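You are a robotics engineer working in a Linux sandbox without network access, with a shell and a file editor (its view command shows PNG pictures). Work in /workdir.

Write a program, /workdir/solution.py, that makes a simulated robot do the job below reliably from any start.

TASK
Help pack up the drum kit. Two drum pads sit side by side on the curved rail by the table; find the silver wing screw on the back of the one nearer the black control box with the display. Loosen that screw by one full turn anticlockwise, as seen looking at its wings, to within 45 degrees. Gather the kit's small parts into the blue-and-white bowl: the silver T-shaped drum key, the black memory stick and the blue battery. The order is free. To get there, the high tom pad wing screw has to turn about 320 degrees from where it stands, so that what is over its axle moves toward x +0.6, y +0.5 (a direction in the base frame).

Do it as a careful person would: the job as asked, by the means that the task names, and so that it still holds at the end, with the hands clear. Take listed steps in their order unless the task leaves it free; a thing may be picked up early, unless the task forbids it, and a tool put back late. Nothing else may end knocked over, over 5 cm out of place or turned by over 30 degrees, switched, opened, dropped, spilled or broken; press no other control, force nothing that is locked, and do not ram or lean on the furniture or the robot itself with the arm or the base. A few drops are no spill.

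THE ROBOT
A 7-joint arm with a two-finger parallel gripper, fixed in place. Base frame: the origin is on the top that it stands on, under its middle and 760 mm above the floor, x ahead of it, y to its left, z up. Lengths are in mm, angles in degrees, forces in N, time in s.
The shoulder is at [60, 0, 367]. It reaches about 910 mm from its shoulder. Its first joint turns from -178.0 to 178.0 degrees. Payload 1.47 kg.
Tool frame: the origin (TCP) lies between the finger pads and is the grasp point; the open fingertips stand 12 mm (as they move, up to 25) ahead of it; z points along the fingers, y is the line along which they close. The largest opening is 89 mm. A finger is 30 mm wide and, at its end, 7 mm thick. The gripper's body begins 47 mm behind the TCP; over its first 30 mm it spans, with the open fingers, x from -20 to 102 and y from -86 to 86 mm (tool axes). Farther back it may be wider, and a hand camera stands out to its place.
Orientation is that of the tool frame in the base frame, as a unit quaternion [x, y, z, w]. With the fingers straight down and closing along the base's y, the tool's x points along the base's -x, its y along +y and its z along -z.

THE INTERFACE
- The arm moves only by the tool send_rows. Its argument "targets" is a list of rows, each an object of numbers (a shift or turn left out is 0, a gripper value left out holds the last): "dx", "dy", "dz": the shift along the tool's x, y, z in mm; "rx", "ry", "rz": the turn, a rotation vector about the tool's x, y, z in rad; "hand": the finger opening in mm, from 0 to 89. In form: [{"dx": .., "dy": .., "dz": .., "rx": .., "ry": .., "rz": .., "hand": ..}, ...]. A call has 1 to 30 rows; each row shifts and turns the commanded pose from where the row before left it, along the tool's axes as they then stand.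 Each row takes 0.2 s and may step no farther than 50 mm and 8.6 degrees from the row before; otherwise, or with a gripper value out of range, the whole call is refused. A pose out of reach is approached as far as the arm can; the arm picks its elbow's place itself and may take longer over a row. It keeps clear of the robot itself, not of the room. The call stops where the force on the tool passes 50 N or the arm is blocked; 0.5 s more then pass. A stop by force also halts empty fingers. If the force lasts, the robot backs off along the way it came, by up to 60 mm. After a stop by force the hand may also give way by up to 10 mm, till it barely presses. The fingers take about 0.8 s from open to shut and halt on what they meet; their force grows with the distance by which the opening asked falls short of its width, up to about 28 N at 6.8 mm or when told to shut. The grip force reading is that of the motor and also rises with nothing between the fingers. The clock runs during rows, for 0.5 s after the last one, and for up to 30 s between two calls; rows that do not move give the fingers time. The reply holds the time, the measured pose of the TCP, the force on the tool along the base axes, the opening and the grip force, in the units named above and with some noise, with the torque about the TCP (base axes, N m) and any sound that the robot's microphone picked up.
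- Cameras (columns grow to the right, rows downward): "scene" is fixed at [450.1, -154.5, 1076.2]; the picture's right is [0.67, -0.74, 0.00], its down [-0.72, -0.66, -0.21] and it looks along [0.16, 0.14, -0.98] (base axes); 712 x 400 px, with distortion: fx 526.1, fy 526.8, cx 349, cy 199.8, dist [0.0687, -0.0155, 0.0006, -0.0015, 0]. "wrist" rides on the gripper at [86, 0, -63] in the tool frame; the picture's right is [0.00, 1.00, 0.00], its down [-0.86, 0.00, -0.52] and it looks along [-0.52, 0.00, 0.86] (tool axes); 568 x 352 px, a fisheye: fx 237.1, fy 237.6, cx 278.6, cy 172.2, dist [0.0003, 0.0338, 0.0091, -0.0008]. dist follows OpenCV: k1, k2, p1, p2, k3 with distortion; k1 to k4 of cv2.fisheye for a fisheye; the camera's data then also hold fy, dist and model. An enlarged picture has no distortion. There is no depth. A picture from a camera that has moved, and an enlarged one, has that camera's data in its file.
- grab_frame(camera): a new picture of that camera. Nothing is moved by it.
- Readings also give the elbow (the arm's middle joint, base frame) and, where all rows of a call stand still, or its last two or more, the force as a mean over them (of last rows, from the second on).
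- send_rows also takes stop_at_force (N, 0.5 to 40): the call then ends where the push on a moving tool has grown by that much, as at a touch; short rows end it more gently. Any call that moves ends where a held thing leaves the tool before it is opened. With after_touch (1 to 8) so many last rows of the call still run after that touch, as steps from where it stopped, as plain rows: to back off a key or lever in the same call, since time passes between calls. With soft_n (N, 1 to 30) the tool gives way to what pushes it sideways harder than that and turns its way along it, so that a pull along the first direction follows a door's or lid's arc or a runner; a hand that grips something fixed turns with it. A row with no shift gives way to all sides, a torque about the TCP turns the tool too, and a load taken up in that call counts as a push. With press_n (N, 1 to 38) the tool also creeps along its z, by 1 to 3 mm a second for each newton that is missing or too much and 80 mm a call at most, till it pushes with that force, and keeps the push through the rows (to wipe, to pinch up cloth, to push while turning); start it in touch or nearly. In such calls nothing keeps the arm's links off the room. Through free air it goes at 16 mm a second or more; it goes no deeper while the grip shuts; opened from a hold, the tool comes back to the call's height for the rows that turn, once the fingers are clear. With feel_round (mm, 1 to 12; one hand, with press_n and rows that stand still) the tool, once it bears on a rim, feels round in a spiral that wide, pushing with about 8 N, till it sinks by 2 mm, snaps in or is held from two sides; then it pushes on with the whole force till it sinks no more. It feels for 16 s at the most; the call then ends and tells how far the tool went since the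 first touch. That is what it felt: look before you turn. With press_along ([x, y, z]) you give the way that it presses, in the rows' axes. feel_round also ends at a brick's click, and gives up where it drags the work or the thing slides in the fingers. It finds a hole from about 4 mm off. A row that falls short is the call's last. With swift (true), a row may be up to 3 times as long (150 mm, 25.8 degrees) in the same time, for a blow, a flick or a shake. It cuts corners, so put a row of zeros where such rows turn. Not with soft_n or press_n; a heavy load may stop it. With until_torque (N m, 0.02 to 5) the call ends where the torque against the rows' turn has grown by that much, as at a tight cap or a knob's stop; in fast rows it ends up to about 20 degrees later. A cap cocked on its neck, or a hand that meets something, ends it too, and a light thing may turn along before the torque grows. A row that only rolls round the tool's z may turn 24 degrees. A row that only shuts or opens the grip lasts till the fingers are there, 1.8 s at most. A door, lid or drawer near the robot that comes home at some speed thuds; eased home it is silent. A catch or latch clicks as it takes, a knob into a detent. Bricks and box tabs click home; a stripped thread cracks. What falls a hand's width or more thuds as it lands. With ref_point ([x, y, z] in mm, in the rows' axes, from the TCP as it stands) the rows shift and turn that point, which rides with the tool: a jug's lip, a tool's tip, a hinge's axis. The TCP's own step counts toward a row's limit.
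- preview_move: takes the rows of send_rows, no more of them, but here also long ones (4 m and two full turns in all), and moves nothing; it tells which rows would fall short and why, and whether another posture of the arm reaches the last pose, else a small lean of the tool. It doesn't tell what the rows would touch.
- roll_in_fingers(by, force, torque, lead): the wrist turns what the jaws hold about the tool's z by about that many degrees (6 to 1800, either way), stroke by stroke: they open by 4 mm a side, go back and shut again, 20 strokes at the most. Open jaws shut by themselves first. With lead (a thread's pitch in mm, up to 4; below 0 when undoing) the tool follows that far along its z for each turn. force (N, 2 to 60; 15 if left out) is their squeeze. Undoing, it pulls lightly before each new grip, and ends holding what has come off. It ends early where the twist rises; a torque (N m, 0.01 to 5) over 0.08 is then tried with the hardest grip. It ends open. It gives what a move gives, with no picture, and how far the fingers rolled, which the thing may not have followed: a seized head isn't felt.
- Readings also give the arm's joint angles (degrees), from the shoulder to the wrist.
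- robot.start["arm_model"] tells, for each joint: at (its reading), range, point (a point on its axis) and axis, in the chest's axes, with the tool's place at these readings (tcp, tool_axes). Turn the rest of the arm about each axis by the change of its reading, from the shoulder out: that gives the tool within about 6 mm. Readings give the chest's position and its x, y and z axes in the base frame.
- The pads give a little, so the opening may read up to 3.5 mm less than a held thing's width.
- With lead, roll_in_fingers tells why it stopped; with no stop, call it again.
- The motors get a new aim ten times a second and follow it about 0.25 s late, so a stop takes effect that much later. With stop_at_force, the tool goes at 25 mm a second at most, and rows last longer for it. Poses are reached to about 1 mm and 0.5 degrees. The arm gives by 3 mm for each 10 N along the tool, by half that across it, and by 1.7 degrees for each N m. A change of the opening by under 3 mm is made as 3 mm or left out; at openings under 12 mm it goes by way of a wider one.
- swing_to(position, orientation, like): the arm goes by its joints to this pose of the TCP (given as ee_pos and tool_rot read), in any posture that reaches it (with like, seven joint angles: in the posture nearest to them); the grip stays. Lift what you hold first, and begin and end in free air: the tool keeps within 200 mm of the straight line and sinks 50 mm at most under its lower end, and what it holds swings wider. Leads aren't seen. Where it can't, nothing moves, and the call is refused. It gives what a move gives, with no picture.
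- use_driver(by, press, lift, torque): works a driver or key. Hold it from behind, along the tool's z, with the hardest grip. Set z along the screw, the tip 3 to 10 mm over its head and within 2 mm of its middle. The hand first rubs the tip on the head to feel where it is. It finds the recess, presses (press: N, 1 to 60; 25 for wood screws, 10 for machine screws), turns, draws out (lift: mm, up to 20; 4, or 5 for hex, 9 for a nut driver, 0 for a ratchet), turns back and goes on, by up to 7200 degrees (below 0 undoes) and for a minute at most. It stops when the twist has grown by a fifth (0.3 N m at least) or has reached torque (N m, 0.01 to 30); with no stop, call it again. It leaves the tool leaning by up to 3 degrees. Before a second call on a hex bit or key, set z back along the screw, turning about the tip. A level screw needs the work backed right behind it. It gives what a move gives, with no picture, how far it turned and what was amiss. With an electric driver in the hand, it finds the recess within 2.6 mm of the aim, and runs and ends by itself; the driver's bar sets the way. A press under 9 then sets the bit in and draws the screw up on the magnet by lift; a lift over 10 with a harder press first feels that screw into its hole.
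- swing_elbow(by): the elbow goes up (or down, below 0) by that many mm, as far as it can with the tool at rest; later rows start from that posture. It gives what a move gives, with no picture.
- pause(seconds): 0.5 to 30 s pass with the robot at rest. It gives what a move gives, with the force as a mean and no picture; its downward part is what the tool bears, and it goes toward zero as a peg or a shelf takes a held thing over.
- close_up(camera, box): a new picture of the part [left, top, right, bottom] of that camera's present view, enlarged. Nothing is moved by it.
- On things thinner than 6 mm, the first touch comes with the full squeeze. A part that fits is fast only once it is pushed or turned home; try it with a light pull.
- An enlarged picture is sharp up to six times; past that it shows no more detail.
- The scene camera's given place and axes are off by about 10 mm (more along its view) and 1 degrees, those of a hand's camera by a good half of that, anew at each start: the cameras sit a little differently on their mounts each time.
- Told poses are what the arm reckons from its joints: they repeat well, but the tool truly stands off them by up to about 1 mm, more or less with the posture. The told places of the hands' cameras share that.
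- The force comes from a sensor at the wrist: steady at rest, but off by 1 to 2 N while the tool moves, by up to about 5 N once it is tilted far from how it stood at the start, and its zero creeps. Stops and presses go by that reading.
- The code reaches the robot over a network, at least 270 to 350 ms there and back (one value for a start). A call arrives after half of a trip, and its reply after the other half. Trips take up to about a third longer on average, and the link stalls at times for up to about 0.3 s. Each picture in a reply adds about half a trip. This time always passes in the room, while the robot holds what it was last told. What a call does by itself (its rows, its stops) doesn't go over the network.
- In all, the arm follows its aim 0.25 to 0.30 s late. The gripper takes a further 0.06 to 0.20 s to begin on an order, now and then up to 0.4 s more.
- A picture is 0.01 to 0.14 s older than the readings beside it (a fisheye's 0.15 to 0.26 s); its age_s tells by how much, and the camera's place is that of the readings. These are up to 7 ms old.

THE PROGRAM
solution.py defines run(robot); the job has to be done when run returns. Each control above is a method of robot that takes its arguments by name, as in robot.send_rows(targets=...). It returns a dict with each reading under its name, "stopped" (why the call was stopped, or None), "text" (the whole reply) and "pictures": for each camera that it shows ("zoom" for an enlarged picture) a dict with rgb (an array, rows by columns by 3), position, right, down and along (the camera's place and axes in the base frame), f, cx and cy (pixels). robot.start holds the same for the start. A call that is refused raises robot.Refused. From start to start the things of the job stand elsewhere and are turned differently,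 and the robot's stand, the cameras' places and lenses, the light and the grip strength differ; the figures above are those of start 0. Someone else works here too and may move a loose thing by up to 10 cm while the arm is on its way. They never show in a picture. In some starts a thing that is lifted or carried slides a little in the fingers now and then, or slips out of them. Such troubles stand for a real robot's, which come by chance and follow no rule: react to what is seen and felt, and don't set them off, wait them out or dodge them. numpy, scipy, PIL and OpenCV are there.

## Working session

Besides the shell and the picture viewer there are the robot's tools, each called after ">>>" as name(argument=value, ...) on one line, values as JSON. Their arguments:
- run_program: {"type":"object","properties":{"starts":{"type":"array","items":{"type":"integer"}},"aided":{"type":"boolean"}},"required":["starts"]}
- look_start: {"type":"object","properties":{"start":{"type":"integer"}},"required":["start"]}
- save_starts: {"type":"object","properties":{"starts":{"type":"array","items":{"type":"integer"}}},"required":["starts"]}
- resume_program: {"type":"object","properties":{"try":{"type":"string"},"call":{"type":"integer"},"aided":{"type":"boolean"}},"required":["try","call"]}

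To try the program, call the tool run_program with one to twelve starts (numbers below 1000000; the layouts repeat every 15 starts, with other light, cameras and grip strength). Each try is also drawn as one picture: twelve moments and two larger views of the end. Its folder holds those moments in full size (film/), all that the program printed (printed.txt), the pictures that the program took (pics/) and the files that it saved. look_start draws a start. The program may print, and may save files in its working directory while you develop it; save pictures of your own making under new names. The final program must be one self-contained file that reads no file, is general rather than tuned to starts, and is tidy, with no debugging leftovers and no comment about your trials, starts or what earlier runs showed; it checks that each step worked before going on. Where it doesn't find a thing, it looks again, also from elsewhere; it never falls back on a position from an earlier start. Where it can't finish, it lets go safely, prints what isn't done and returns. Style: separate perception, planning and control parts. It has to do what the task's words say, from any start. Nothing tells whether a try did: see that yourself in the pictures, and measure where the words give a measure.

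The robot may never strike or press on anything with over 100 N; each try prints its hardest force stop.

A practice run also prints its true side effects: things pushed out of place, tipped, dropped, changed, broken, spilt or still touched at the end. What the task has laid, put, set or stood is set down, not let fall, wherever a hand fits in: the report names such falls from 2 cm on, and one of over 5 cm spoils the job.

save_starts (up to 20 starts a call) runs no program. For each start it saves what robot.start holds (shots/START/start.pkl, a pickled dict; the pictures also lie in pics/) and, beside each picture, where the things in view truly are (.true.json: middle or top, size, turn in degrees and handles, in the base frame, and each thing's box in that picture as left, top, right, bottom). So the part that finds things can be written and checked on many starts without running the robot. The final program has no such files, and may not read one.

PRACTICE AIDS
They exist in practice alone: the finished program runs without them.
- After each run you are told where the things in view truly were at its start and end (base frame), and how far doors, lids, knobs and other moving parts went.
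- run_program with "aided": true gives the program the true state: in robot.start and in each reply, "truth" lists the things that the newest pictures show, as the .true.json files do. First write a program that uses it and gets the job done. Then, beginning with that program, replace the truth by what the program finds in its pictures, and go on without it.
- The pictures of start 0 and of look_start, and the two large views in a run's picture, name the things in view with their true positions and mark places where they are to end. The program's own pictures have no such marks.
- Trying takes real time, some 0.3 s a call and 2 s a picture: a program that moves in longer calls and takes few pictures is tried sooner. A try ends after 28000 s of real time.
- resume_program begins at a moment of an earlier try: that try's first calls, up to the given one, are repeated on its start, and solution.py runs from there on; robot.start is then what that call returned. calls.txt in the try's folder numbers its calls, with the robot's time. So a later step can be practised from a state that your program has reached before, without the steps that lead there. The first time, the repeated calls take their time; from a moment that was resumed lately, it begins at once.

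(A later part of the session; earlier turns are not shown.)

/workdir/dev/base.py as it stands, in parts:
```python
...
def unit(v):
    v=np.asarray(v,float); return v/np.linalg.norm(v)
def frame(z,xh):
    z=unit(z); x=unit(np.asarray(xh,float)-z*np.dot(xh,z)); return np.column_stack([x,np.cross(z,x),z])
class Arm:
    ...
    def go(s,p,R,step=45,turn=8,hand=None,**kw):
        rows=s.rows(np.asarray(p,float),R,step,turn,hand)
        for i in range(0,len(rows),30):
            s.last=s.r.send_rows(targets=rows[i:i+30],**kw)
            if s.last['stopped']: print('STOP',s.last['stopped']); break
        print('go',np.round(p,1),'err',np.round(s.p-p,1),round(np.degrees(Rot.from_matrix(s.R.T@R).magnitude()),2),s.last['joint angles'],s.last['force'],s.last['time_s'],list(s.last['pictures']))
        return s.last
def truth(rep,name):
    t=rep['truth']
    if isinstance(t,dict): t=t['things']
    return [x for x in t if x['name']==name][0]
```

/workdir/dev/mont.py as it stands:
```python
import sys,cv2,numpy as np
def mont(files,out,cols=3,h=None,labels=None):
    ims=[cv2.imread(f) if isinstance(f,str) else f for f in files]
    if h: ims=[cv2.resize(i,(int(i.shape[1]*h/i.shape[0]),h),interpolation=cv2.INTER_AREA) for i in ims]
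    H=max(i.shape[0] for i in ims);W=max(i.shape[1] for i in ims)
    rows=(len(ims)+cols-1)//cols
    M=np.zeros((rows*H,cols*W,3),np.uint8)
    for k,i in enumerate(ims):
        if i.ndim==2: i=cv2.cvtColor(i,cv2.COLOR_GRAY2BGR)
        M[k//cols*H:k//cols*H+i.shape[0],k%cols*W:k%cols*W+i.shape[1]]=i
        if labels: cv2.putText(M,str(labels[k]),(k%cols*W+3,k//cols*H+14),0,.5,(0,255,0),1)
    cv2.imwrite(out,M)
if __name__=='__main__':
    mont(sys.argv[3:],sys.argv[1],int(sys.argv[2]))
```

View /workdir/v/a.png

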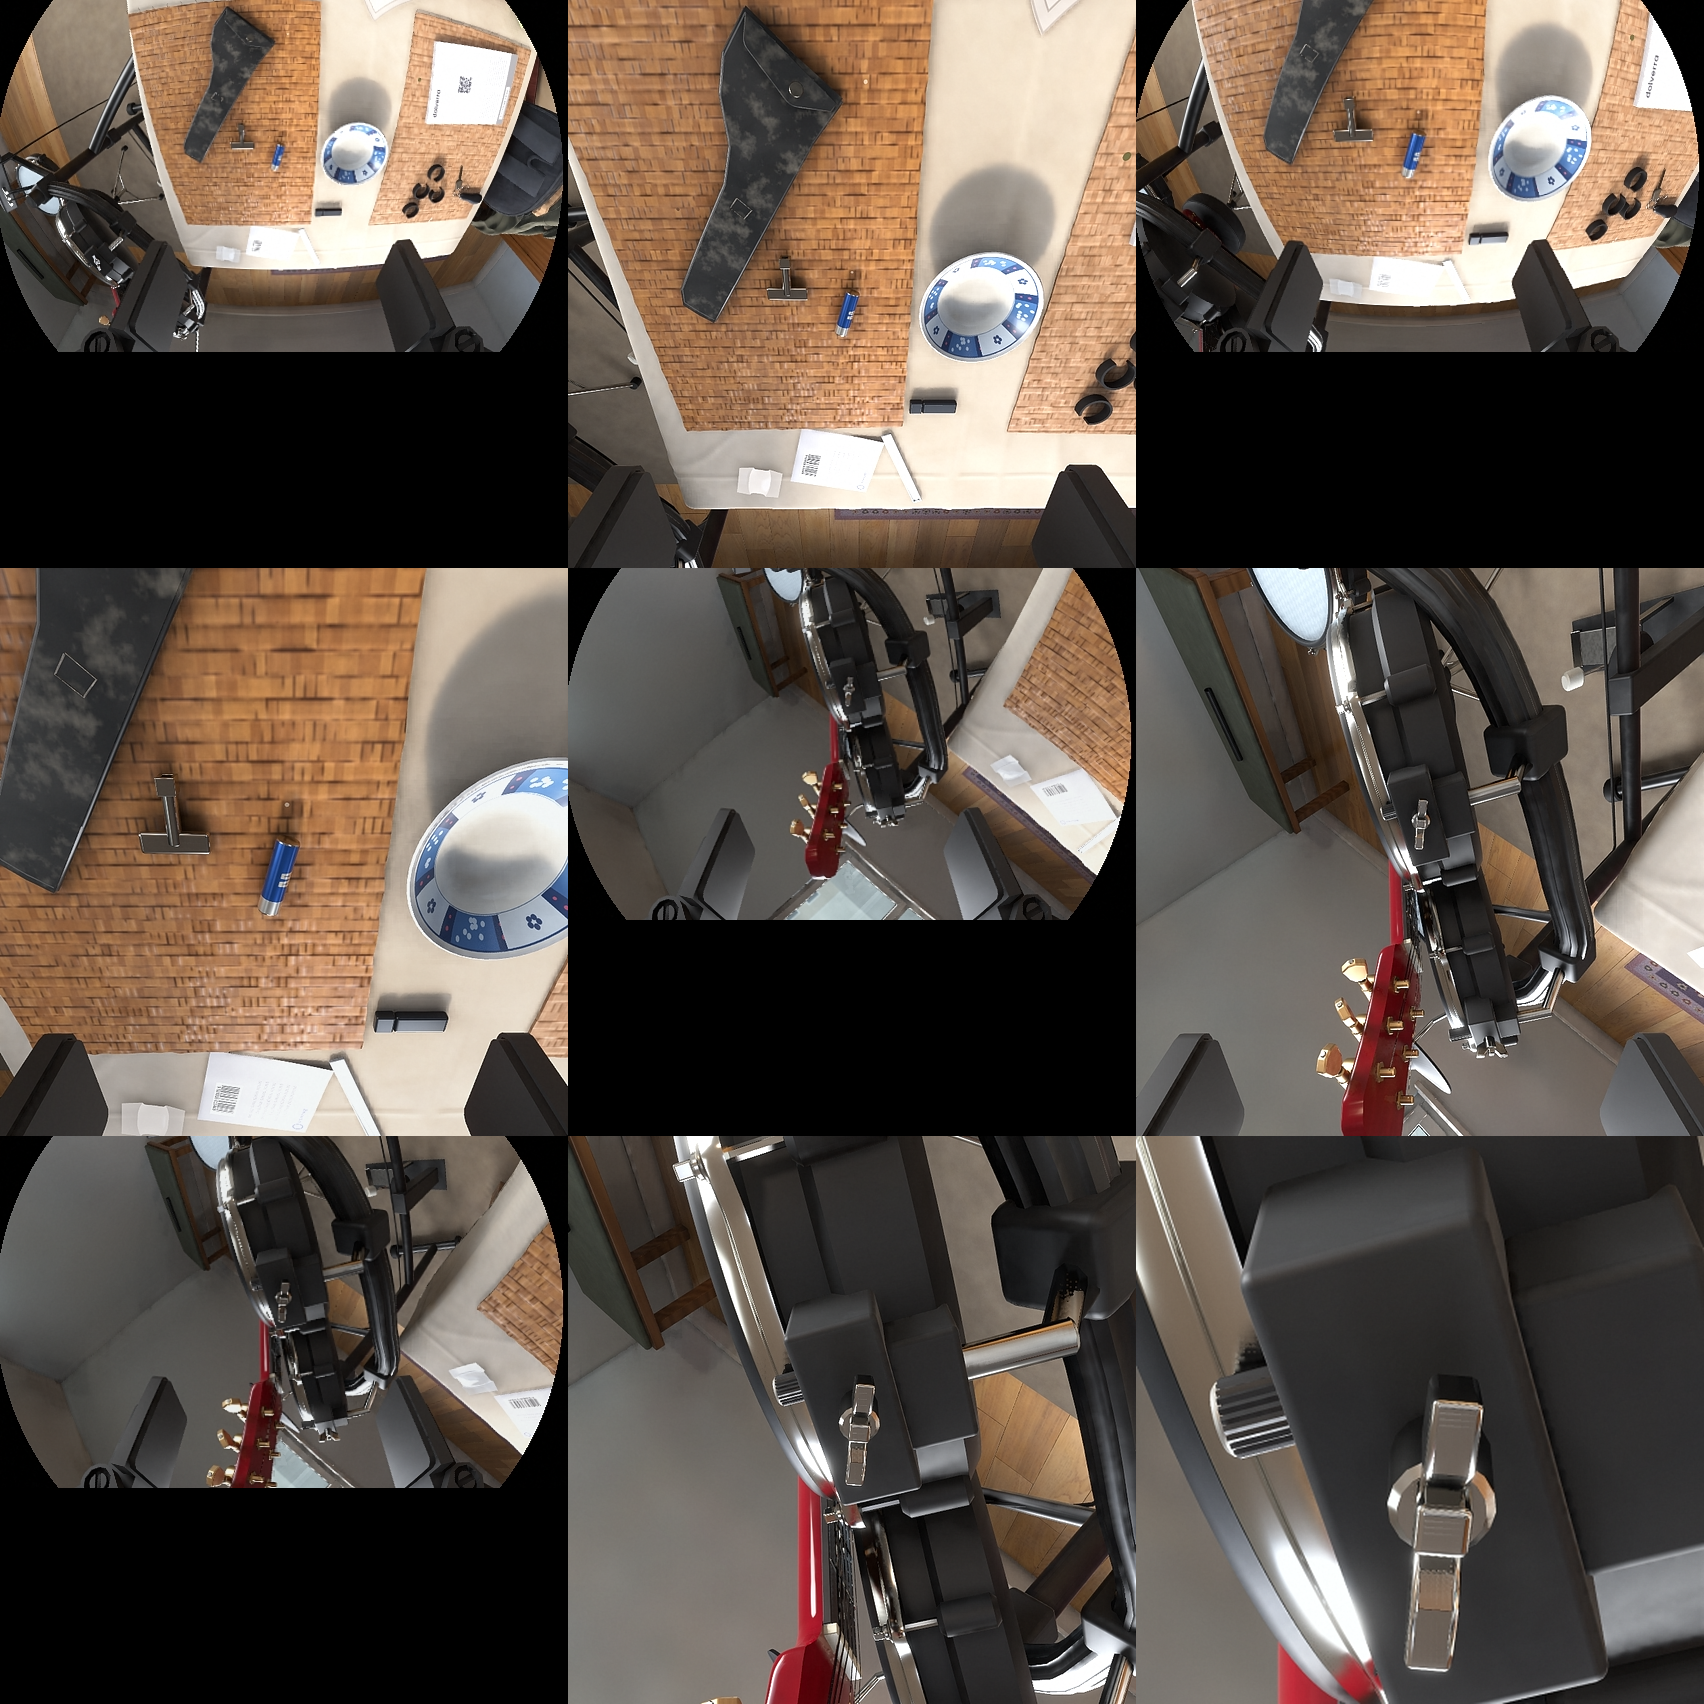

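View /workdir/runs/002_start0/film.png

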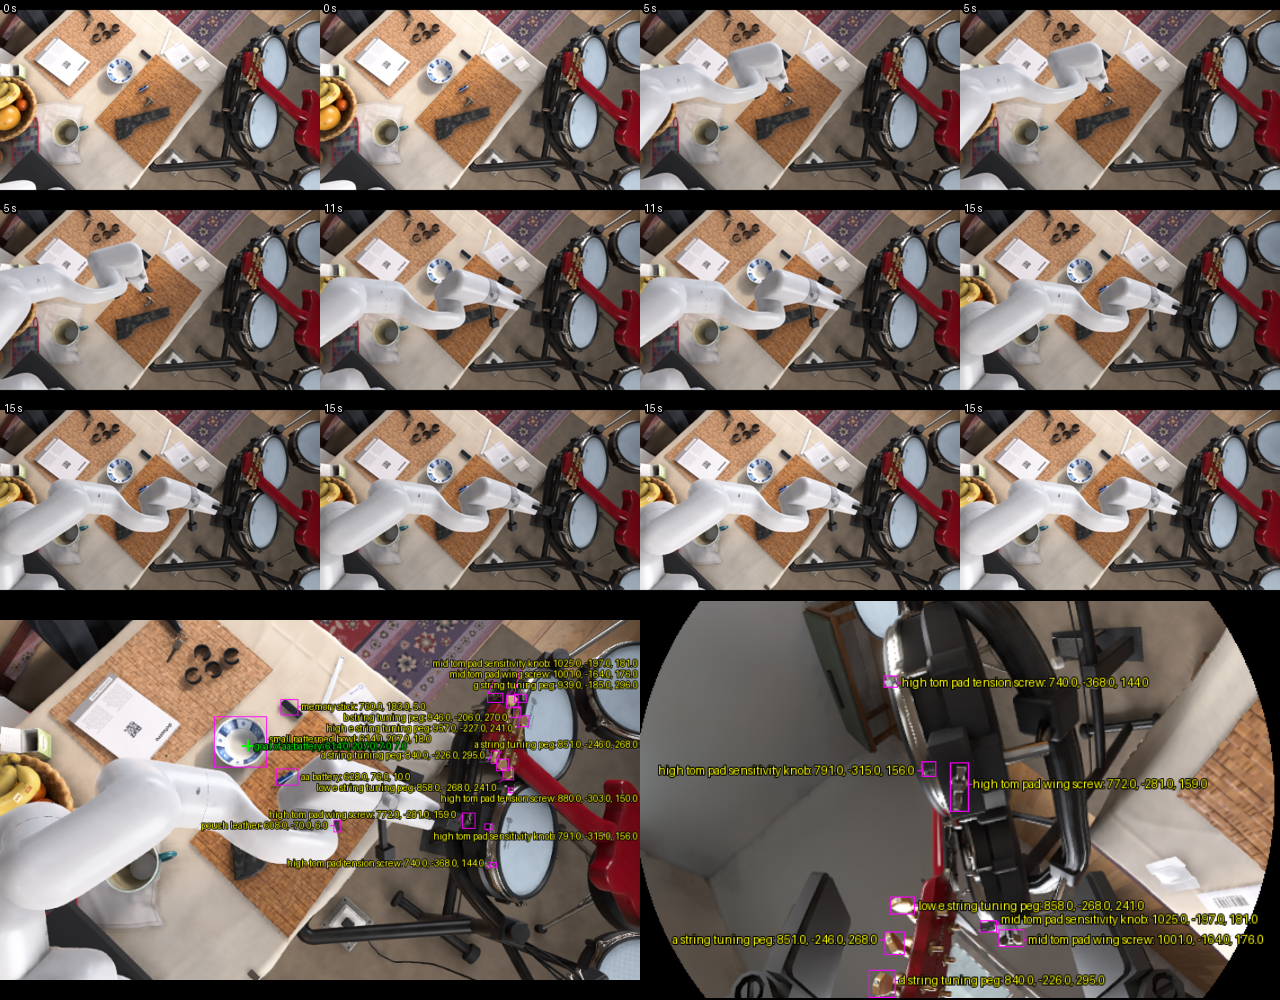

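```bash
cd /workdir; cat > dev/kin.py <<'EOF'
import numpy as np
from scipy.spatial.transform import Rotation as Rot
from scipy.optimize import least_squares
class Kin:
    def __init__(s,start):
        m=start['arm_model']; s.q0=np.array(m['at']); s.rng=np.array(m['range'])
        o=np.array(start['chest position']); A=np.array(start['chest axes']).T
        s.pt=np.array(m['point'])@A.T+o; s.ax=np.array(m['axis'])@A.T
        s.ax/=np.linalg.norm(s.ax,axis=1)[:,None]
        s.tcp=A@np.array(m['tcp'])+o; s.R0=A@np.array(m['tool_axes']).T
    def fk(s,q):
        R=np.eye(3);t=np.zeros(3);pts=[]
        for i in range(7):
            pts.append(R@s.pt[i]+t)
            Ri=Rot.from_rotvec(s.ax[i]*np.radians(q[i]-s.q0[i])).as_matrix()
            t=t+R@(s.pt[i]-Ri@s.pt[i]);R=R@Ri
        return R@s.tcp+t,R@s.R0,np.array(pts)
    def ik(s,p,R,seed,w=(0,0,1,0,0,0,0)):
        seed=np.array(seed,float)
        def f(q):
            a,B,_=s.fk(q)
            return np.r_[a-p,200*Rot.from_matrix(B.T@R).as_rotvec(),0.05*np.array(w)*(q-seed)]
        r=least_squares(f,np.clip(seed,s.rng[:,0]+1,s.rng[:,1]-1),bounds=(s.rng[:,0]-np.array([0,0,0,0,0,0,400]),s.rng[:,1]+np.array([0,0,0,0,0,0,400])))
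        return r.x,np.linalg.norm(r.fun[:6])
EOF
cat > dev/t1.py <<'EOF'
import pickle,sys
sys.path.insert(0,'dev')
from kin import *; from base import *
np.set_printoptions(suppress=True,precision=0,linewidth=200)
k=Kin(pickle.load(open('shots/0/start.pkl','rb')))
print(k.fk([-140.3, -60.7, 119.2, 103.7, 34.2, 8.3, 147.5])[0])
ax=unit([0.46,-0.62,-0.63]);c=np.array([772,-281,159.])
for j3 in [-90,-60,-30,0,30,60]:
  for seed5,seed6 in [(0,50),(80,40),(-80,40),(100,-40),(-100,-40)]:
    q,e=k.ik(c,frame(ax,[-1,0,0]),[-15,30,j3,110,seed5,seed6,0])
    print(j3,q,round(e,1),k.fk(q)[2][[3,4,6]].ravel())
for p in [(760,233,10),(770,11,10),(457,151,10),(860,233,10),(760,333,10),(860,300,10),(760,233,200)]:
    q,e=k.ik(np.array(p),frame([0,0,-1],[1,0,0]),[0,30,0,110,0,70,0]);print(p,q,round(e,1))
EOF
python3 dev/t1.py | awk '!s[$0]++'
```

```text
[ 722. -213.  230.]
-90 [ 31. 104. -90.  77.  96.  37. 126.] 0.0 [ 331.  100.  294.  618.  -98.  257.  703. -188.  254.]
-90 [  31.  104.  -90.   77.   96.   37. -234.] 0.0 [ 331.  100.  294.  618.  -98.  257.  703. -188.  254.]
-60 [ 25.  80. -60.  80.  55.  13. 135.] 0.0 [ 345.   80.  394.  610. -107.  260.  703. -188.  254.]
-60 [  25.   80.  -60.   80.   55.   13. -225.] 0.0 [ 345.   80.  394.  610. -107.  260.  703. -188.  254.]
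-30 [  1.  58. -30.  80. -52.  12. 210.] 0.0 [ 332.  -20.  486.  600. -176.  320.  703. -188.  254.]
-30 [   1.   58.  -30.   80.  -52.   12. -150.] 0.0 [ 332.  -20.  486.  600. -176.  320.  703. -188.  254.]
0 [-18.  54.  -0.  77. -82.  27. 221.] 0.0 [ 314.  -84.  498.  607. -181.  331.  703. -188.  254.]
0 [-14.  83.  31.  28.  93. -48.  16.] 14.0 [ 354.  -48.  358.  701.  -88.  321.  687. -188.  251.]
0 [ -18.   54.    0.   77.  -82.   27. -139.] 0.0 [ 314.  -84.  498.  607. -181.  331.  703. -188.  254.]
0 [ -18.   54.   -0.   77.  -82.   27. -139.] 0.0 [ 314.  -84.  498.  607. -181.  331.  703. -188.  254.]
30 [ -37.   58.   30.   78. -102.   42. -140.] 0.0 [ 293. -143.  484.  606. -181.  330.  703. -188.  254.]
30 [-15.  83.  34.  28.  90. -49.  16.] 14.0 [ 354.  -48.  357.  701.  -88.  321.  687. -188.  251.]
60 [ -53.   72.   60.   80. -122.   60. -147.] 0.0 [ 269. -201.  433.  602. -178.  323.  703. -188.  254.]
60 [-16.  84.  37.  28.  87. -50.  16.] 14.0 [ 353.  -49.  357.  701.  -88.  321.  687. -188.  251.]
(760, 233, 10) [18. 90. -0. 23.  0. 64. 18.] 14.6
(770, 11, 10) [ 1. 82. -0. 38. -0. 61.  1.] 0.0
(457, 151, 10) [ 21.  34.   0. 135.   0.  11.  21.] 0.0
(860, 233, 10) [16. 91. -0. 23.  0. 50. 16.] 80.1
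(760, 333, 10) [25. 90. -0. 23.  0. 59. 25.] 39.6
(860, 300, 10) [21. 92. -0. 23.  0. 47. 21.] 95.5
(760, 233, 200) [18. 73. -0. 23.  0. 81. 18.] 11.0
```

```bash
cd /workdir; cat >> dev/base.py <<'EOF'
def quat(R): return [float(x) for x in Rot.from_matrix(R).as_quat()]
CAMP=np.array([86,0,-63.]); CAMR=np.column_stack([[0,1,0],unit([-.856,0,-.517]),unit([-.517,0,.856])])
def fish(w,xy):
    return cv2.fisheye.distortPoints(np.array(xy,float).reshape(-1,1,2),np.array([[w['f'],0,w['cx']],[0,w['fy'],w['cy']],[0,0,1]]),np.array(w['dist'],float)).reshape(-1,2)
def zoom(a,target,half):
    w=a.r.start['pictures']['wrist']
    c=(a.R@CAMR).T@(np.asarray(target,float)-a.p-a.R@CAMP)
    x,y=c[:2]/c[2];h=half/c[2]
    P=fish(w,[[x-h,y-h],[x+h,y-h],[x-h,y+h],[x+h,y+h]])
    box=[max(P[0,0],P[2,0],0),max(P[0,1],P[1,1],0),min(P[1,0],P[3,0],567),min(P[2,1],P[3,1],351)]
    return a.r.close_up(camera='wrist',box=[int(round(b)) for b in box])
def swing(a,k,p,R,seed):
    q,e=k.ik(np.asarray(p,float),R,seed); q[6]=(q[6]+180)%360-180
    a.last=a.r.swing_to(position=[float(x) for x in p],orientation=quat(R),like=[float(x) for x in q])
    print('swing',np.round(p),round(e,1),np.round(q),a.last['joint angles'],np.round(a.p-p,1),a.last['stopped'],a.last['time_s'])
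def settle(a):
    a.last=a.r.pause(seconds=0.5)
def aimed(target,dist,yaw,tilt):
    """tool pose whose camera looks at target from dist; tilt = camera's angle from the vertical"""
    R=Rot.from_euler('z',yaw,degrees=True).as_matrix()@frame([0,0,-1],[1,0,0])@Rot.from_euler('y',31.1-tilt,degrees=True).as_matrix()
    return np.asarray(target,float)-R@CAMR[:,2]*dist-R@CAMP,R
EOF
cat > dev/e2.py <<'EOF'
def run(robot):
    a=Arm(robot); k=Kin(robot.start)
    sc=truth(robot.start,'high tom pad wing screw')
    c=np.array(sc['centre']); ax=unit(sc['axis'])
    nat=[0,20,0,110,0,70,0]
    T=[600,110,0]
    for i,(yaw,tilt) in enumerate([(0,10),(90,20),(-90,20),(0,35),(-135,20)]):
        p,R=aimed(T,400,yaw,tilt)
        swing(a,k,p,R,nat); p0=a.p; settle(a); print('settled',a.p-p0)
        zoom(a,T,260)
    down=frame([0,0,-1],[1,0,0])
    swing(a,k,[420,-100,200],down,nat)
    # finger length against opening
    for hand in [89,70,50,35,20,8,0]:
        a.go([300,-30,60],down,hand=hand); settle(a)
        a.go([300,-30,32],down); settle(a)
        f0=a.last['force']
        a.last=robot.send_rows(targets=[{'dz':2}]*14,stop_at_force=3)
        print(hand,a.last['finger_gap'],a.p,a.last['force'],f0,a.last['stopped'])
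        settle(a); print('   ',a.p,a.last['force'])
    a.go([400,-100,300],down,hand=89)
    for p,yaw,tilt in [([520,-330,480],150,45),([560,-430,480],180,45),([620,-330,480],150,35)]:
        R=aimed([0,0,0],0,yaw,tilt)[1]
        swing(a,k,p,R,nat); settle(a)
        robot.grab_frame(camera='wrist')
        zoom(a,c+[50,-80,-70],300)
    R0=frame(ax,[-1,0,0])
    swing(a,k,c-ax*200,R0,[-18,54,0,77,-82,27,-139]); settle(a)
    zoom(a,c,150)
    for d,th in [(110,0),(110,-45),(110,-90),(110,-135),(50,-135),(50,-90),(50,-45),(50,0),(50,30),(110,30)]:
        a.go(c-ax*d,R0@Rot.from_euler('z',-th,degrees=True).as_matrix(),hand=60); settle(a)
        zoom(a,c,40)
        if d==50: robot.grab_frame(camera='wrist')
EOF
cat dev/base.py dev/kin.py dev/e2.py > solution.py
```

```text
(no output)
```

>>> run_program(starts=[0], aided=true)

```text
start 0: the program crashed; ended at 108 s after 68 calls; force stops 0; side effects: none; picture: runs/003_start0/film.png
truly, at the start (base frame, mm): high tom pad wing screw middle [772.0, -281.0, 159.0], turned to -40.0 degrees (shut -1080.0, open 375.0); drum key middle [590.0, 16.0, 8.0], turned 89.0 degrees; small patterned bowl middle [614.0, 207.0, 18.0], turned 12.0 degrees; memory stick middle [760.0, 183.0, 5.0], turned 0.0 degrees; aa battery middle [628.0, 76.0, 10.0], turned 165.0 degrees
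truly, at the end (base frame, mm): high tom pad wing screw middle [772.0, -281.0, 159.0], turned to -40.0 degrees (shut -1080.0, open 375.0); drum key middle [590.0, 16.0, 8.0], turned 89.0 degrees; small patterned bowl middle [614.0, 207.0, 18.0], turned 12.0 degrees; memory stick middle [760.0, 183.0, 5.0], turned 0.0 degrees; aa battery middle [628.0, 76.0, 10.0], turned 165.0 degrees; high tom pad tension screw middle [740.0, -368.0, 144.0], turned to 0.0 degrees (shut 0.0, open 360.0); d string tuning peg middle [840.0, -226.0, 295.0], turned to -0.0 degrees (shut 0.0, open 360.0); a string tuning peg middle [851.0, -246.0, 268.0], turned to -0.0 degrees (shut 0.0, open 360.0); high tom pad sensitivity knob middle [791.0, -315.0, 156.0], turned to 135.0 degrees (shut 0.0, open 270.0); low e string tuning peg middle [858.0, -268.0, 241.0], turned to -0.0 degrees (shut 0.0, open 360.0)
truly, parts that move: high tom pad wing screw turns from -1080 (shut) to 375 (open) degrees: -40 at the start, -40 to -40 on the way, -40 at the end; pouch leather turns from -70 (shut) to 70 (open) degrees: -0 at the start, -0 to -0 on the way, -0 at the end; pouch leather turns from -70 (shut) to 70 (open) degrees: 0 at the start, 0 to 0 on the way, 0 at the end; pouch leather turns from -70 (shut) to 70 (open) degrees: -0.1 at the start, -0.1 to -0.1 on the way, -0.1 at the end; pouch leather turns from -70 (shut) to 70 (open) degrees: -0 at the start, -0 to -0 on the way, -0 at the end; pouch flap turns from 0 (shut) to 150 (open) degrees: 22 at the start, 22 to 22 on the way, 22 at the end; d string tuning peg turns from 0 (shut) to 360 (open) degrees: -0 at the start, -0 to -0 on the way, -0 at the end; a string tuning peg turns from 0 (shut) to 360 (open) degrees: -0 at the start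, -0 to -0 on the way, -0 at the end
err [-0.7  0.4  0. ] 0.43 [-5.9, 18.1, -3.5, 170.4, -8.2, -8.2, -1.4] [0.1, 0.4, 0.4] 71.9 []
20 20.0 [299.7 -30.   25.2] [-0.1, 0.5, 0.3] [0.0, 0.3, 0.4] stopped in row 5: the force on the tool changed by as much as was asked; the commanded pose now lies on the row's line, as far along as the tool got
    [299.7 -30.   25.2] [0.2, 0.5, 0.5]
go [300 -30  60] err [0.  0.6 0.1] 0.23 [-9.5, 7.9, -0.3, 172.6, -8.8, -0.5, -0.8] [-0.2, 0.5, 0.2] 78.0 []
go [300 -30  32] err [-0.3 -0.7  0. ] 0.26 [-5.7, 18.3, -4.1, 170.4, -8.9, -8.7, -0.6] [0.0, 0.3, 0.4] 80.5 []
8 8.0 [300.3 -30.1  25.1] [-0.2, 0.5, 0.4] [-0.3, 0.6, 0.3] stopped in row 5: the force on the tool changed by as much as was asked; the commanded pose now lies on the row's line, as far along as the tool got
    [300.2 -30.1  25.1] [-0.2, 0.5, 0.5]
go [300 -30  60] err [-0.1 -0.9 -0.6] 0.34 [-9.7, 8.1, -0.7, 172.6, -10.0, -0.7, -0.8] [0.0, 0.2, 0.2] 86.6 []
go [300 -30  32] err [ 0.   0.4 -0.2] 0.28 [-5.3, 18.2, -4.5, 170.4, -9.7, -8.6, 0.2] [0.2, 0.5, 0.3] 89.0 []
0 0.0 [299.9 -29.3  24.3] [-0.4, 0.2, 2.0] [-0.2, 0.4, 0.2] stopped in row 6: the force on the tool changed by as much as was asked; the commanded pose now lies on the row's line, as far along as the tool got
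    [299.6 -29.3  24.3] [-0.1, 0.1, 0.3]
go [ 400 -100  300] err [0.1 0.2 0.7] 0.16 [-24.5, -20.9, 7.6, 142.2, 3.1, 58.5, -19.0] [-0.3, 0.5, -0.2] 96.0 []
swing [ 520 -330  480] 0.0 [-36.   7.  -0.  88.   2.  72. 173.] [-37.1, 6.7, 1.0, 87.9, 1.4, 71.8, 173.5] [ 0.1  0.1 -0.1] None 100.8
swing [ 560 -430  480] 0.0 [-44.  37.  -0.  43.  10.  90. 137.] [-45.7, 36.3, 2.9, 44.1, 7.8, 89.3, 136.9] [-0.1 -0.6  0. ] None 105.1
Traceback (most recent call last):
  File "solution.py", line 105, in run
    swing(a,k,p,R,nat); settle(a)
    ~~~~~^^^^^^^^^^^^^
  File "solution.py", line 50, in swing
    a.last=a.r.swing_to(position=[float(x) for x in p],orientation=quat(R),like=[float(x) for x in q])
           ~~~~~~~~~~~~^^^^^^^^^^^^^^^^^^^^^^^^^^^^^^^^^^^^^^^^^^^^^^^^^^^^^^^^^^^^^^^^^^^^^^^^^^^^^^^
Refused: it found no way there; nothing moved
```

```bash
cd /workdir; grep -v '^go' runs/003_start0/printed.txt | cut -c1-150 | head -32; ls runs/003_start0/pics/*.png | xargs -n1 basename | tr '\n' ' '; python3 dev/mont.py v/a.png 3 $(ls runs/003_start0/pics/*.png | tail -n +3 | head -9)
```

```text
swing [612. 110. 304.] 0.0 [ 12.   6.   0. 121.  -8.  33.  18.] [6.0, 6.5, 6.5, 120.4, -10.1, 32.9, 20.0] [0.2 0.6 0.3] None 3.3
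settled [ 0.  -0.4  0.1]
swing [600. 175. 297.] 0.0 [ 14.  18.   0. 100.  12.  60. -82.] [14.4, 18.1, -0.1, 99.7, 12.3, 60.1, -81.7] [ 0.   0.8 -0.2] None 8.2
settled [ 0.1 -0.4  0.1]
swing [600.  45. 297.] 0.0 [  9.  16.  -0. 101. -12.  65. 104.] [10.5, 16.5, -1.7, 101.1, -11.5, 64.8, 103.9] [ 0.2 -0.1 -0.1] None 14.7
settled [-0.2  0.   0. ]
swing [740. 110. 271.] 0.0 [ 9. 63. -0. 29.  1. 92.  9.] [8.3, 64.4, 2.7, 25.8, -1.6, 93.6, 9.5] [0.4 0.1 0.4] None 19.4
settled [-0.2 -0.3 -0.2]
swing [554.  64. 297.] 0.0 [ 10.  14.  -0. 103.  -7.  72. 148.] [11.3, 13.7, -1.2, 103.5, -6.4, 71.9, 147.5] [-0.5 -0.1  0.3] None 25.1
settled [ 0.2 -0.2  0. ]
swing [ 420 -100  200] 0.0 [-16.  -6.  -0. 147.   0.  39. -16.] [-15.5, -6.1, -0.1, 147.1, -0.1, 38.9, -15.5] [-0.3 -0.2  0. ] None 31.1
89 88.8 [299.4 -30.2  12.7] [0.0, -0.1, 0.4] [0.3, 0.0, 0.2] stopped in row 11: the force on the tool changed by as much as was asked; the commanded p
    [299.4 -30.2  12.7] [0.0, 0.1, 0.6]
70 70.1 [300.2 -30.1  19. ] [0.3, -0.3, 1.0] [0.1, 0.0, 0.3] stopped in row 9: the force on the tool changed by as much as was asked; the commanded po
    [300.1 -30.1  19. ] [0.5, -0.1, 0.8]
50 49.9 [300.5 -30.   23.1] [-0.1, 0.2, 0.7] [0.0, 0.3, 0.0] stopped in row 7: the force on the tool changed by as much as was asked; the commanded po
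    [300.5 -30.   23.1] [0.2, 0.1, 0.6]
35 34.7 [300.3 -30.6  24.7] [-0.3, 0.2, 0.7] [0.0, 0.2, 0.3] stopped in row 6: the force on the tool changed by as much as was asked; the commanded po
    [300.2 -30.6  24.7] [0.1, 0.0, 0.3]
20 20.0 [299.7 -30.   25.2] [-0.1, 0.5, 0.3] [0.0, 0.3, 0.4] stopped in row 5: the force on the tool changed by as much as was asked; the commanded po
    [299.7 -30.   25.2] [0.2, 0.5, 0.5]
8 8.0 [300.3 -30.1  25.1] [-0.2, 0.5, 0.4] [-0.3, 0.6, 0.3] stopped in row 5: the force on the tool changed by as much as was asked; the commanded pos
    [300.2 -30.1  25.1] [-0.2, 0.5, 0.5]
0 0.0 [299.9 -29.3  24.3] [-0.4, 0.2, 2.0] [-0.2, 0.4, 0.2] stopped in row 6: the force on the tool changed by as much as was asked; the commanded pos
    [299.6 -29.3  24.3] [-0.1, 0.1, 0.3]
swing [ 520 -330  480] 0.0 [-36.   7.  -0.  88.   2.  72. 173.] [-37.1, 6.7, 1.0, 87.9, 1.4, 71.8, 173.5] [ 0.1  0.1 -0.1] None 100.8
swing [ 560 -430  480] 0.0 [-44.  37.  -0.  43.  10.  90. 137.] [-45.7, 36.3, 2.9, 44.1, 7.8, 89.3, 136.9] [-0.1 -0.6  0. ] None 105.1
Traceback (most recent call last):
000_scene.png 000_wrist.png 003_zoom.png 007_zoom.png 011_zoom.png 015_zoom.png 019_zoom.png 079_wrist.png 080_zoom.png 083_wrist.png 084_zoom.png 
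```

View /workdir/v/a.png

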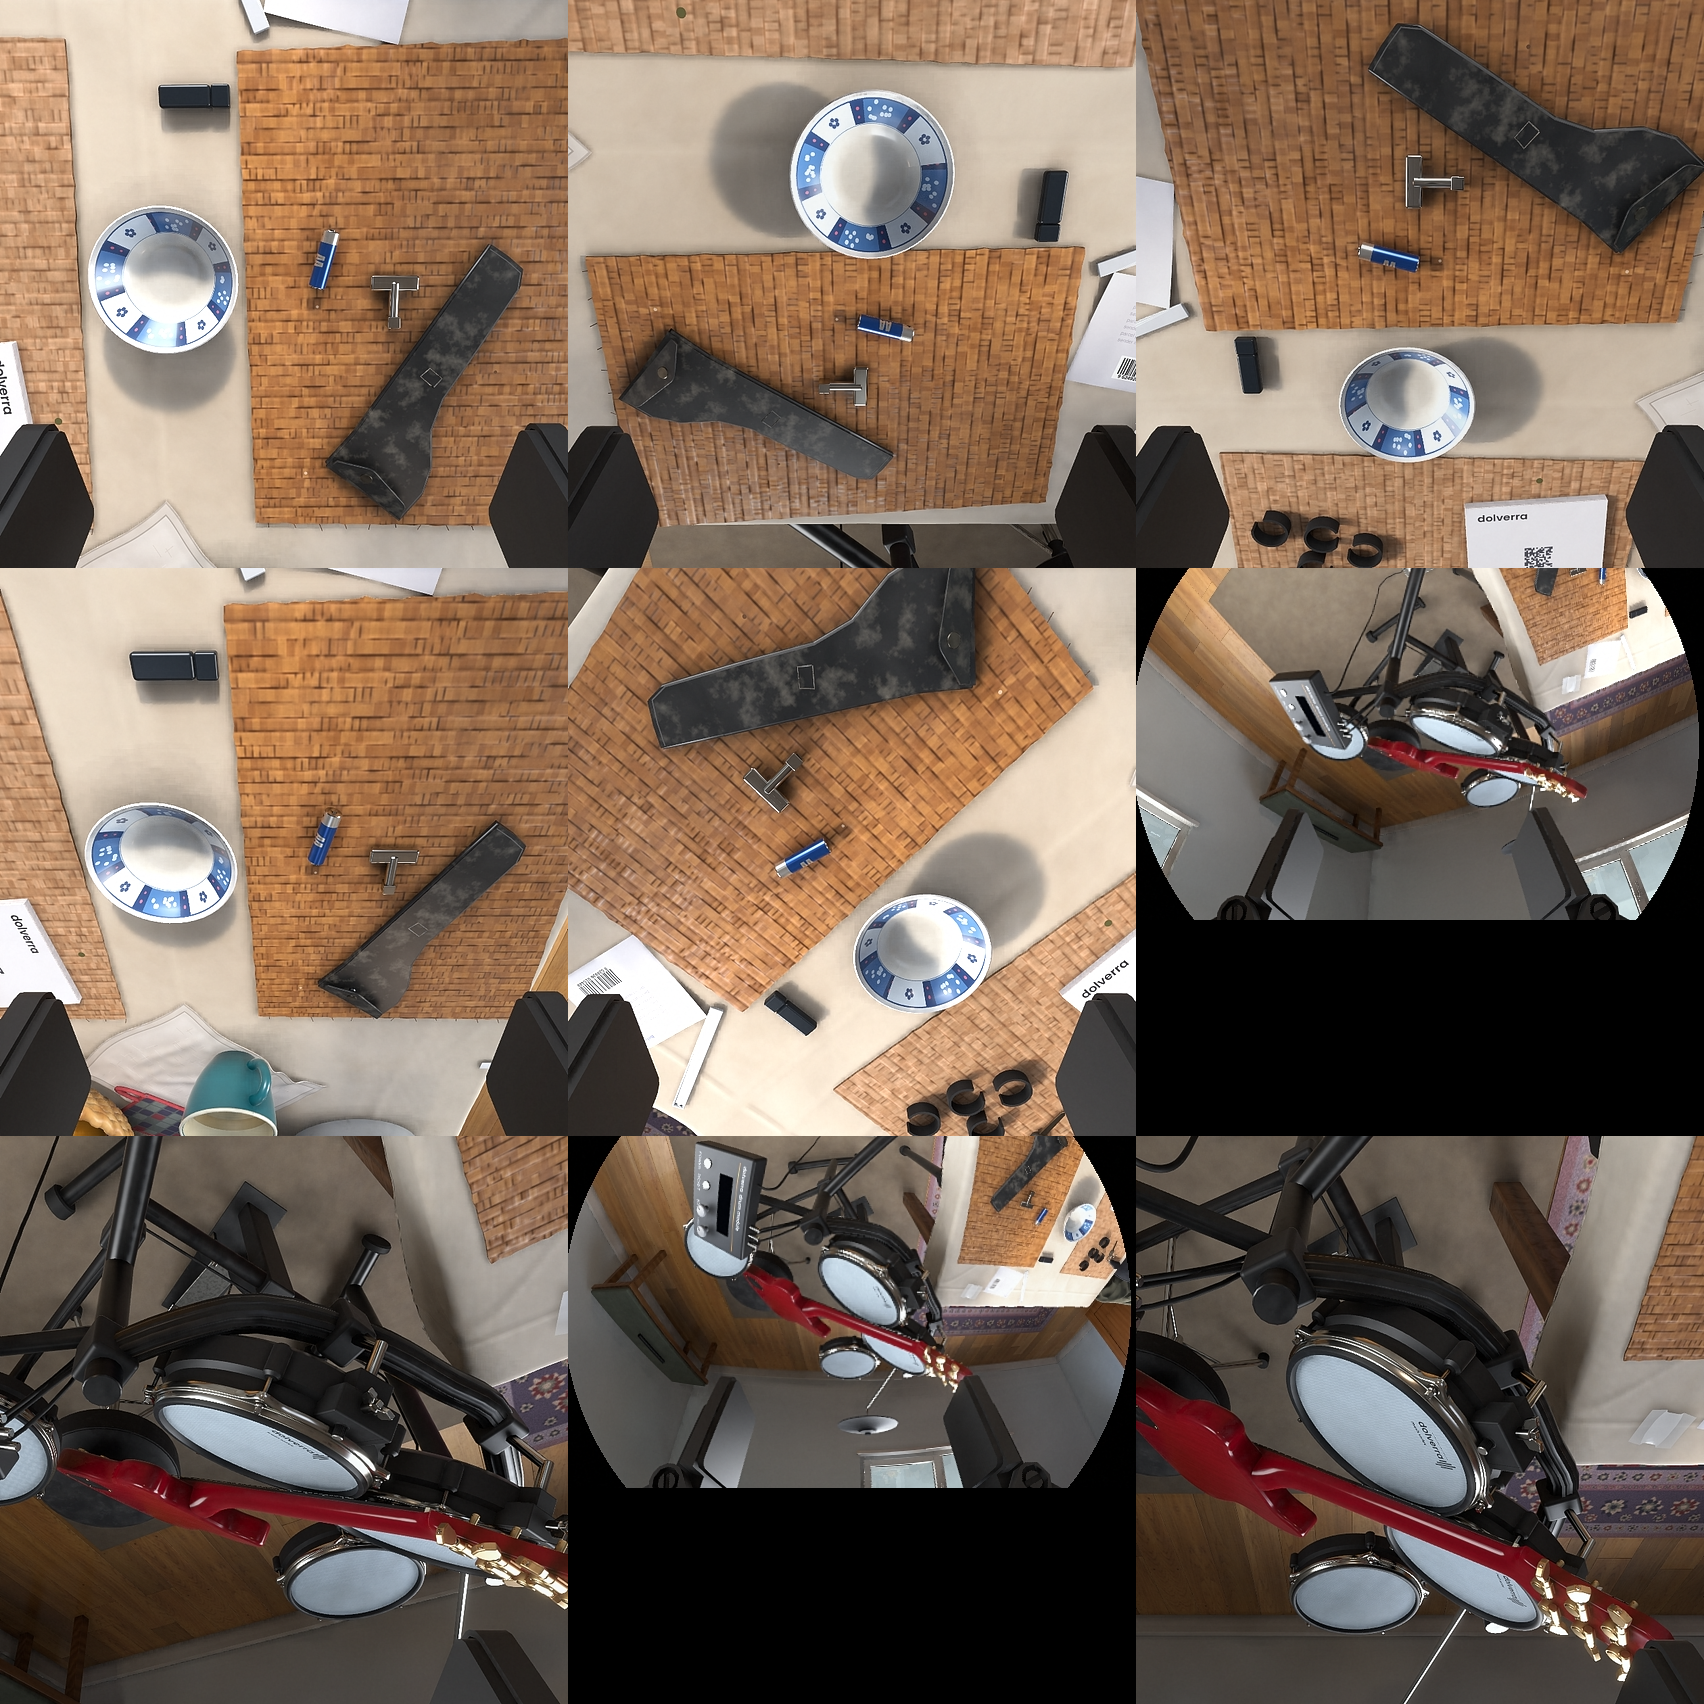

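```bash
cd /workdir; cat > dev/e3.py <<'EOF'
def run(robot):
    a=Arm(robot); k=Kin(robot.start); D=[]
    def keep(tag,rep,cam='zoom'):
        D.append(dict(rep['pictures'][cam],tag=tag,p=a.p,R=a.R,gap=a.last['finger_gap'],truth=rep.get('truth')))
        pickle.dump(D,open('data.pkl','wb'))
    sc=truth(robot.start,'high tom pad wing screw')
    c=np.array(sc['centre']); ax=unit(sc['axis'])
    nat=[0,20,0,110,0,70,0]
    T=[600,110,0]
    for i,(yaw,tilt) in enumerate([(90,20),(0,10),(-90,20),(-135,30)]):
        p,R=aimed(T,400,yaw,tilt)
        swing(a,k,p,R,nat); settle(a)
        keep('table',zoom(a,T,260))
    for p,yaw,tilt in [([520,-250,500],-60,5),([600,-380,500],-40,-10),([560,-480,480],-90,10)]:
        R=aimed([0,0,0],0,yaw,tilt)[1]
        swing(a,k,p,R,nat); settle(a)
        keep('kit',robot.grab_frame(camera='wrist'),'wrist')
        keep('pad',zoom(a,c+[50,-80,-70],200))
    R0=frame(ax,[-1,0,0])
    swing(a,k,[560,-200,450],aimed([0,0,0],0,90,31)[1],nat)
    Rt=lambda th:R0@Rot.from_euler('z',-th,degrees=True).as_matrix()
    swing(a,k,c-ax*200,Rt(-60),[-18,54,0,77,-82,27,-79]); settle(a)
    keep('far',zoom(a,c,150))
    for d,th in [(110,-60),(110,-105),(110,-150),(50,-150),(50,-105),(50,-60),(50,-15),(50,25),(110,25)]:
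        a.go(c-ax*d,Rt(th),hand=70); settle(a)
        keep('screw',zoom(a,c,35))
        if th in(-150,25,-60): keep('near',zoom(a,c,170))
EOF
cat dev/base.py dev/kin.py dev/e3.py > solution.py
```

```text
(no output)
```

>>> run_program(starts=[0], aided=true)

```text
start 0: the program ran to its end; ended at 80 s after 61 calls; force stops 0; side effects: none; picture: runs/004_start0/film.png
truly, at the start (base frame, mm): high tom pad wing screw middle [772.0, -281.0, 159.0], turned to -40.0 degrees (shut -1080.0, open 375.0); drum key middle [590.0, 16.0, 8.0], turned 89.0 degrees; small patterned bowl middle [614.0, 207.0, 18.0], turned 12.0 degrees; memory stick middle [760.0, 183.0, 5.0], turned 0.0 degrees; aa battery middle [628.0, 76.0, 10.0], turned 165.0 degrees
truly, at the end (base frame, mm): high tom pad wing screw middle [772.0, -281.0, 159.0], turned to -40.0 degrees (shut -1080.0, open 375.0); drum key middle [590.0, 16.0, 8.0], turned 89.0 degrees; small patterned bowl middle [614.0, 207.0, 18.0], turned 12.0 degrees; memory stick middle [760.0, 183.0, 5.0], turned 0.0 degrees; aa battery middle [628.0, 76.0, 10.0], turned 165.0 degrees; d string tuning peg middle [840.0, -226.0, 295.0], turned to -0.0 degrees (shut 0.0, open 360.0); a string tuning peg middle [851.0, -246.0, 268.0], turned to -0.0 degrees (shut 0.0, open 360.0); high tom pad sensitivity knob middle [791.0, -315.0, 156.0], turned to 135.0 degrees (shut 0.0, open 270.0); low e string tuning peg middle [858.0, -268.0, 241.0], turned to -0.0 degrees (shut 0.0, open 360.0); high tom pad tension screw middle [740.0, -368.0, 144.0], turned to 0.0 degrees (shut 0.0, open 360.0); high tom pad tension screw middle [880.0, -303.0, 150.0], turned to 0.0 degrees (shut 0.0, open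 360.0); b string tuning peg middle [946.0, -206.0, 270.0], turned to -0.0 degrees (shut 0.0, open 360.0); g string tuning peg middle [939.0, -185.0, 296.0], turned to -0.0 degrees (shut 0.0, open 360.0); high e string tuning peg middle [957.0, -227.0, 241.0], turned to -0.0 degrees (shut 0.0, open 360.0); mid tom pad tension screw middle [956.0, -263.0, 157.0], turned to 0.0 degrees (shut 0.0, open 360.0); mid tom pad wing screw middle [1001.0, -164.0, 176.0], turned to 0.0 degrees (shut -1080.0, open 375.0)
truly, parts that move: high tom pad wing screw turns from -1080 (shut) to 375 (open) degrees: -40 at the start, -40 to -40 on the way, -40 at the end; pouch leather turns from -70 (shut) to 70 (open) degrees: -0.1 at the start, -0.1 to -0.1 on the way, -0.1 at the end; pouch leather turns from -70 (shut) to 70 (open) degrees: -0 at the start, -0 to -0 on the way, -0 at the end; pouch flap turns from 0 (shut) to 150 (open) degrees: 22 at the start, 22 to 22 on the way, 22 at the end; pouch leather turns from -70 (shut) to 70 (open) degrees: 0 at the start, 0 to 0 on the way, 0 at the end; pouch leather turns from -70 (shut) to 70 (open) degrees: -0 at the start, -0 to -0 on the way, -0 at the end; d string tuning peg turns from 0 (shut) to 360 (open) degrees: -0 at the start, -0 to -0 on the way, -0 at the end; a string tuning peg turns from 0 (shut) to 360 (open) degrees: -0 at the start, -0 to -0 on the way, -0 at the end
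swing [600. 175. 297.] 0.0 [ 14.  18.   0. 100.  12.  60. -82.] [12.7, 18.0, 1.6, 99.9, 12.0, 60.0, -81.5] [-0.2  0.1 -0.1] None 5.1
swing [612. 110. 304.] 0.0 [ 12.   6.   0. 121.  -8.  33.  18.] [17.7, 6.5, -5.5, 120.3, -7.2, 33.0, 17.6] [-0.2 -0.1 -0. ] None 10.1
swing [600.  45. 297.] 0.0 [  9.  16.  -0. 101. -12.  65. 104.] [10.1, 16.4, -1.2, 101.2, -11.8, 64.7, 104.2] [ 0.2 -0.3  0.1] None 14.7
swing [518.  28. 282.] 0.0 [  4.   1.  -0. 123.  -1.  57. 139.] [8.8, 1.3, -5.1, 123.1, -0.4, 56.3, 139.2] [-0.6  0.1 -0.3] None 18.3
swing [ 520 -250  500] 0.0 [-22.  -8.   0. 105. -18.  63.  43.] [-15.9, -7.6, -5.9, 104.8, -18.8, 62.8, 43.7] [0.2 0.2 0.8] None 23.1
swing [ 600 -380  500] 0.0 [-34.   8.  -0.  97.  -7.  34.  10.] [-32.6, 7.5, -1.9, 97.5, -6.1, 34.4, 9.2] [-0.6  0.1 -0.3] None 27.2
swing [ 560 -480  480] 0.0 [-38.  48.  -0.  25. -17.  93.  49.] [-36.0, 48.2, -7.8, 26.0, -9.9, 92.1, 48.1] [ 0.2 -0.2 -0.3] None 32.3
swing [ 560 -200  450] 0.0 [ -22.   13.   -0.   81.    0.   86. -112.] [-23.4, 12.8, 1.8, 80.8, -0.3, 86.4, -111.9] [ 0.  -0.2  0.1] None 39.0
swing [ 680. -157.  285.] 0.0 [ -7.  20.   0. 111. -77.  35. -77.] [-5.0, 20.1, -2.5, 110.7, -76.1, 34.5, -77.5] [-0.5  0.8 -0.6] None 41.5
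go [ 721.2 -212.6  228.5] err [-0.  -0.5 -0.3] 0.28 [-10.7, 34.3, -3.0, 98.5, -81.7, 28.9, -74.9] [-0.8, 0.3, 0.4] 45.0 []
go [ 721.2 -212.6  228.5] err [ 0.9 -0.3  0.6] 0.48 [-8.7, 34.5, -5.1, 98.2, -79.5, 28.9, -31.1] [-0.8, 0.5, 0.5] 49.5 []
go [ 721.2 -212.6  228.5] err [-0.  -0.3 -0. ] 0.58 [-6.6, 34.4, -8.3, 98.9, -79.8, 26.6, 15.3] [-1.0, 0.4, 0.5] 53.5 []
go [ 748.9 -249.9  190.6] err [ 0.3 -0.6 -0.1] 0.36 [-9.7, 44.8, -8.8, 88.1, -78.8, 24.4, 13.4] [-0.9, 0.9, 0.7] 57.1 []
go [ 748.9 -249.9  190.6] err [ 0.2 -0.4 -0.2] 0.38 [-11.9, 44.6, -6.0, 88.1, -80.1, 25.0, -32.0] [-1.1, 0.5, 0.4] 61.5 []
go [ 748.9 -249.9  190.6] err [-0.3  0.4  0.4] 0.27 [-13.3, 44.4, -3.7, 88.1, -80.9, 26.8, -77.0] [-1.3, 0.7, 0.5] 65.5 []
go [ 748.9 -249.9  190.6] err [-0.2 -0.1 -0.2] 0.34 [-14.6, 44.5, -2.1, 88.0, -82.2, 27.2, -122.0] [-0.9, 0.6, 0.4] 69.8 []
go [ 748.9 -249.9  190.6] err [ 0.2 -0.2  0.2] 0.43 [-15.3, 44.4, -1.2, 88.1, -84.0, 27.4, -160.5] [-1.1, 0.8, 0.6] 73.6 []
go [ 721.2 -212.6  228.5] err [ 0.1 -0.1  0.4] 0.25 [-14.5, 34.3, 2.1, 98.3, -83.1, 31.6, -160.3] [-1.0, 0.6, 0.6] 77.5 []
```

```bash
cd /workdir; ls runs/004_start0; python3 - <<'EOF'
import pickle,sys
sys.path.insert(0,'dev')
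from mont import mont
D=pickle.load(open('runs/004_start0/data.pkl','rb'))
S=[(i,d) for i,d in enumerate(D) if d['tag']=='screw']
mont([d['rgb'][...,::-1].copy() for i,d in S],'v/a.png',3,labels=[i for i,d in S])
S=[(i,d) for i,d in enumerate(D) if d['tag'] in('pad','far','near')]
mont([d['rgb'][...,::-1].copy() for i,d in S],'v/b.png',4,h=400,labels=[i for i,d in S])
EOF
```

```text
calls.txt
data.pkl
film
film.png
pics
printed.txt
solution.py
```

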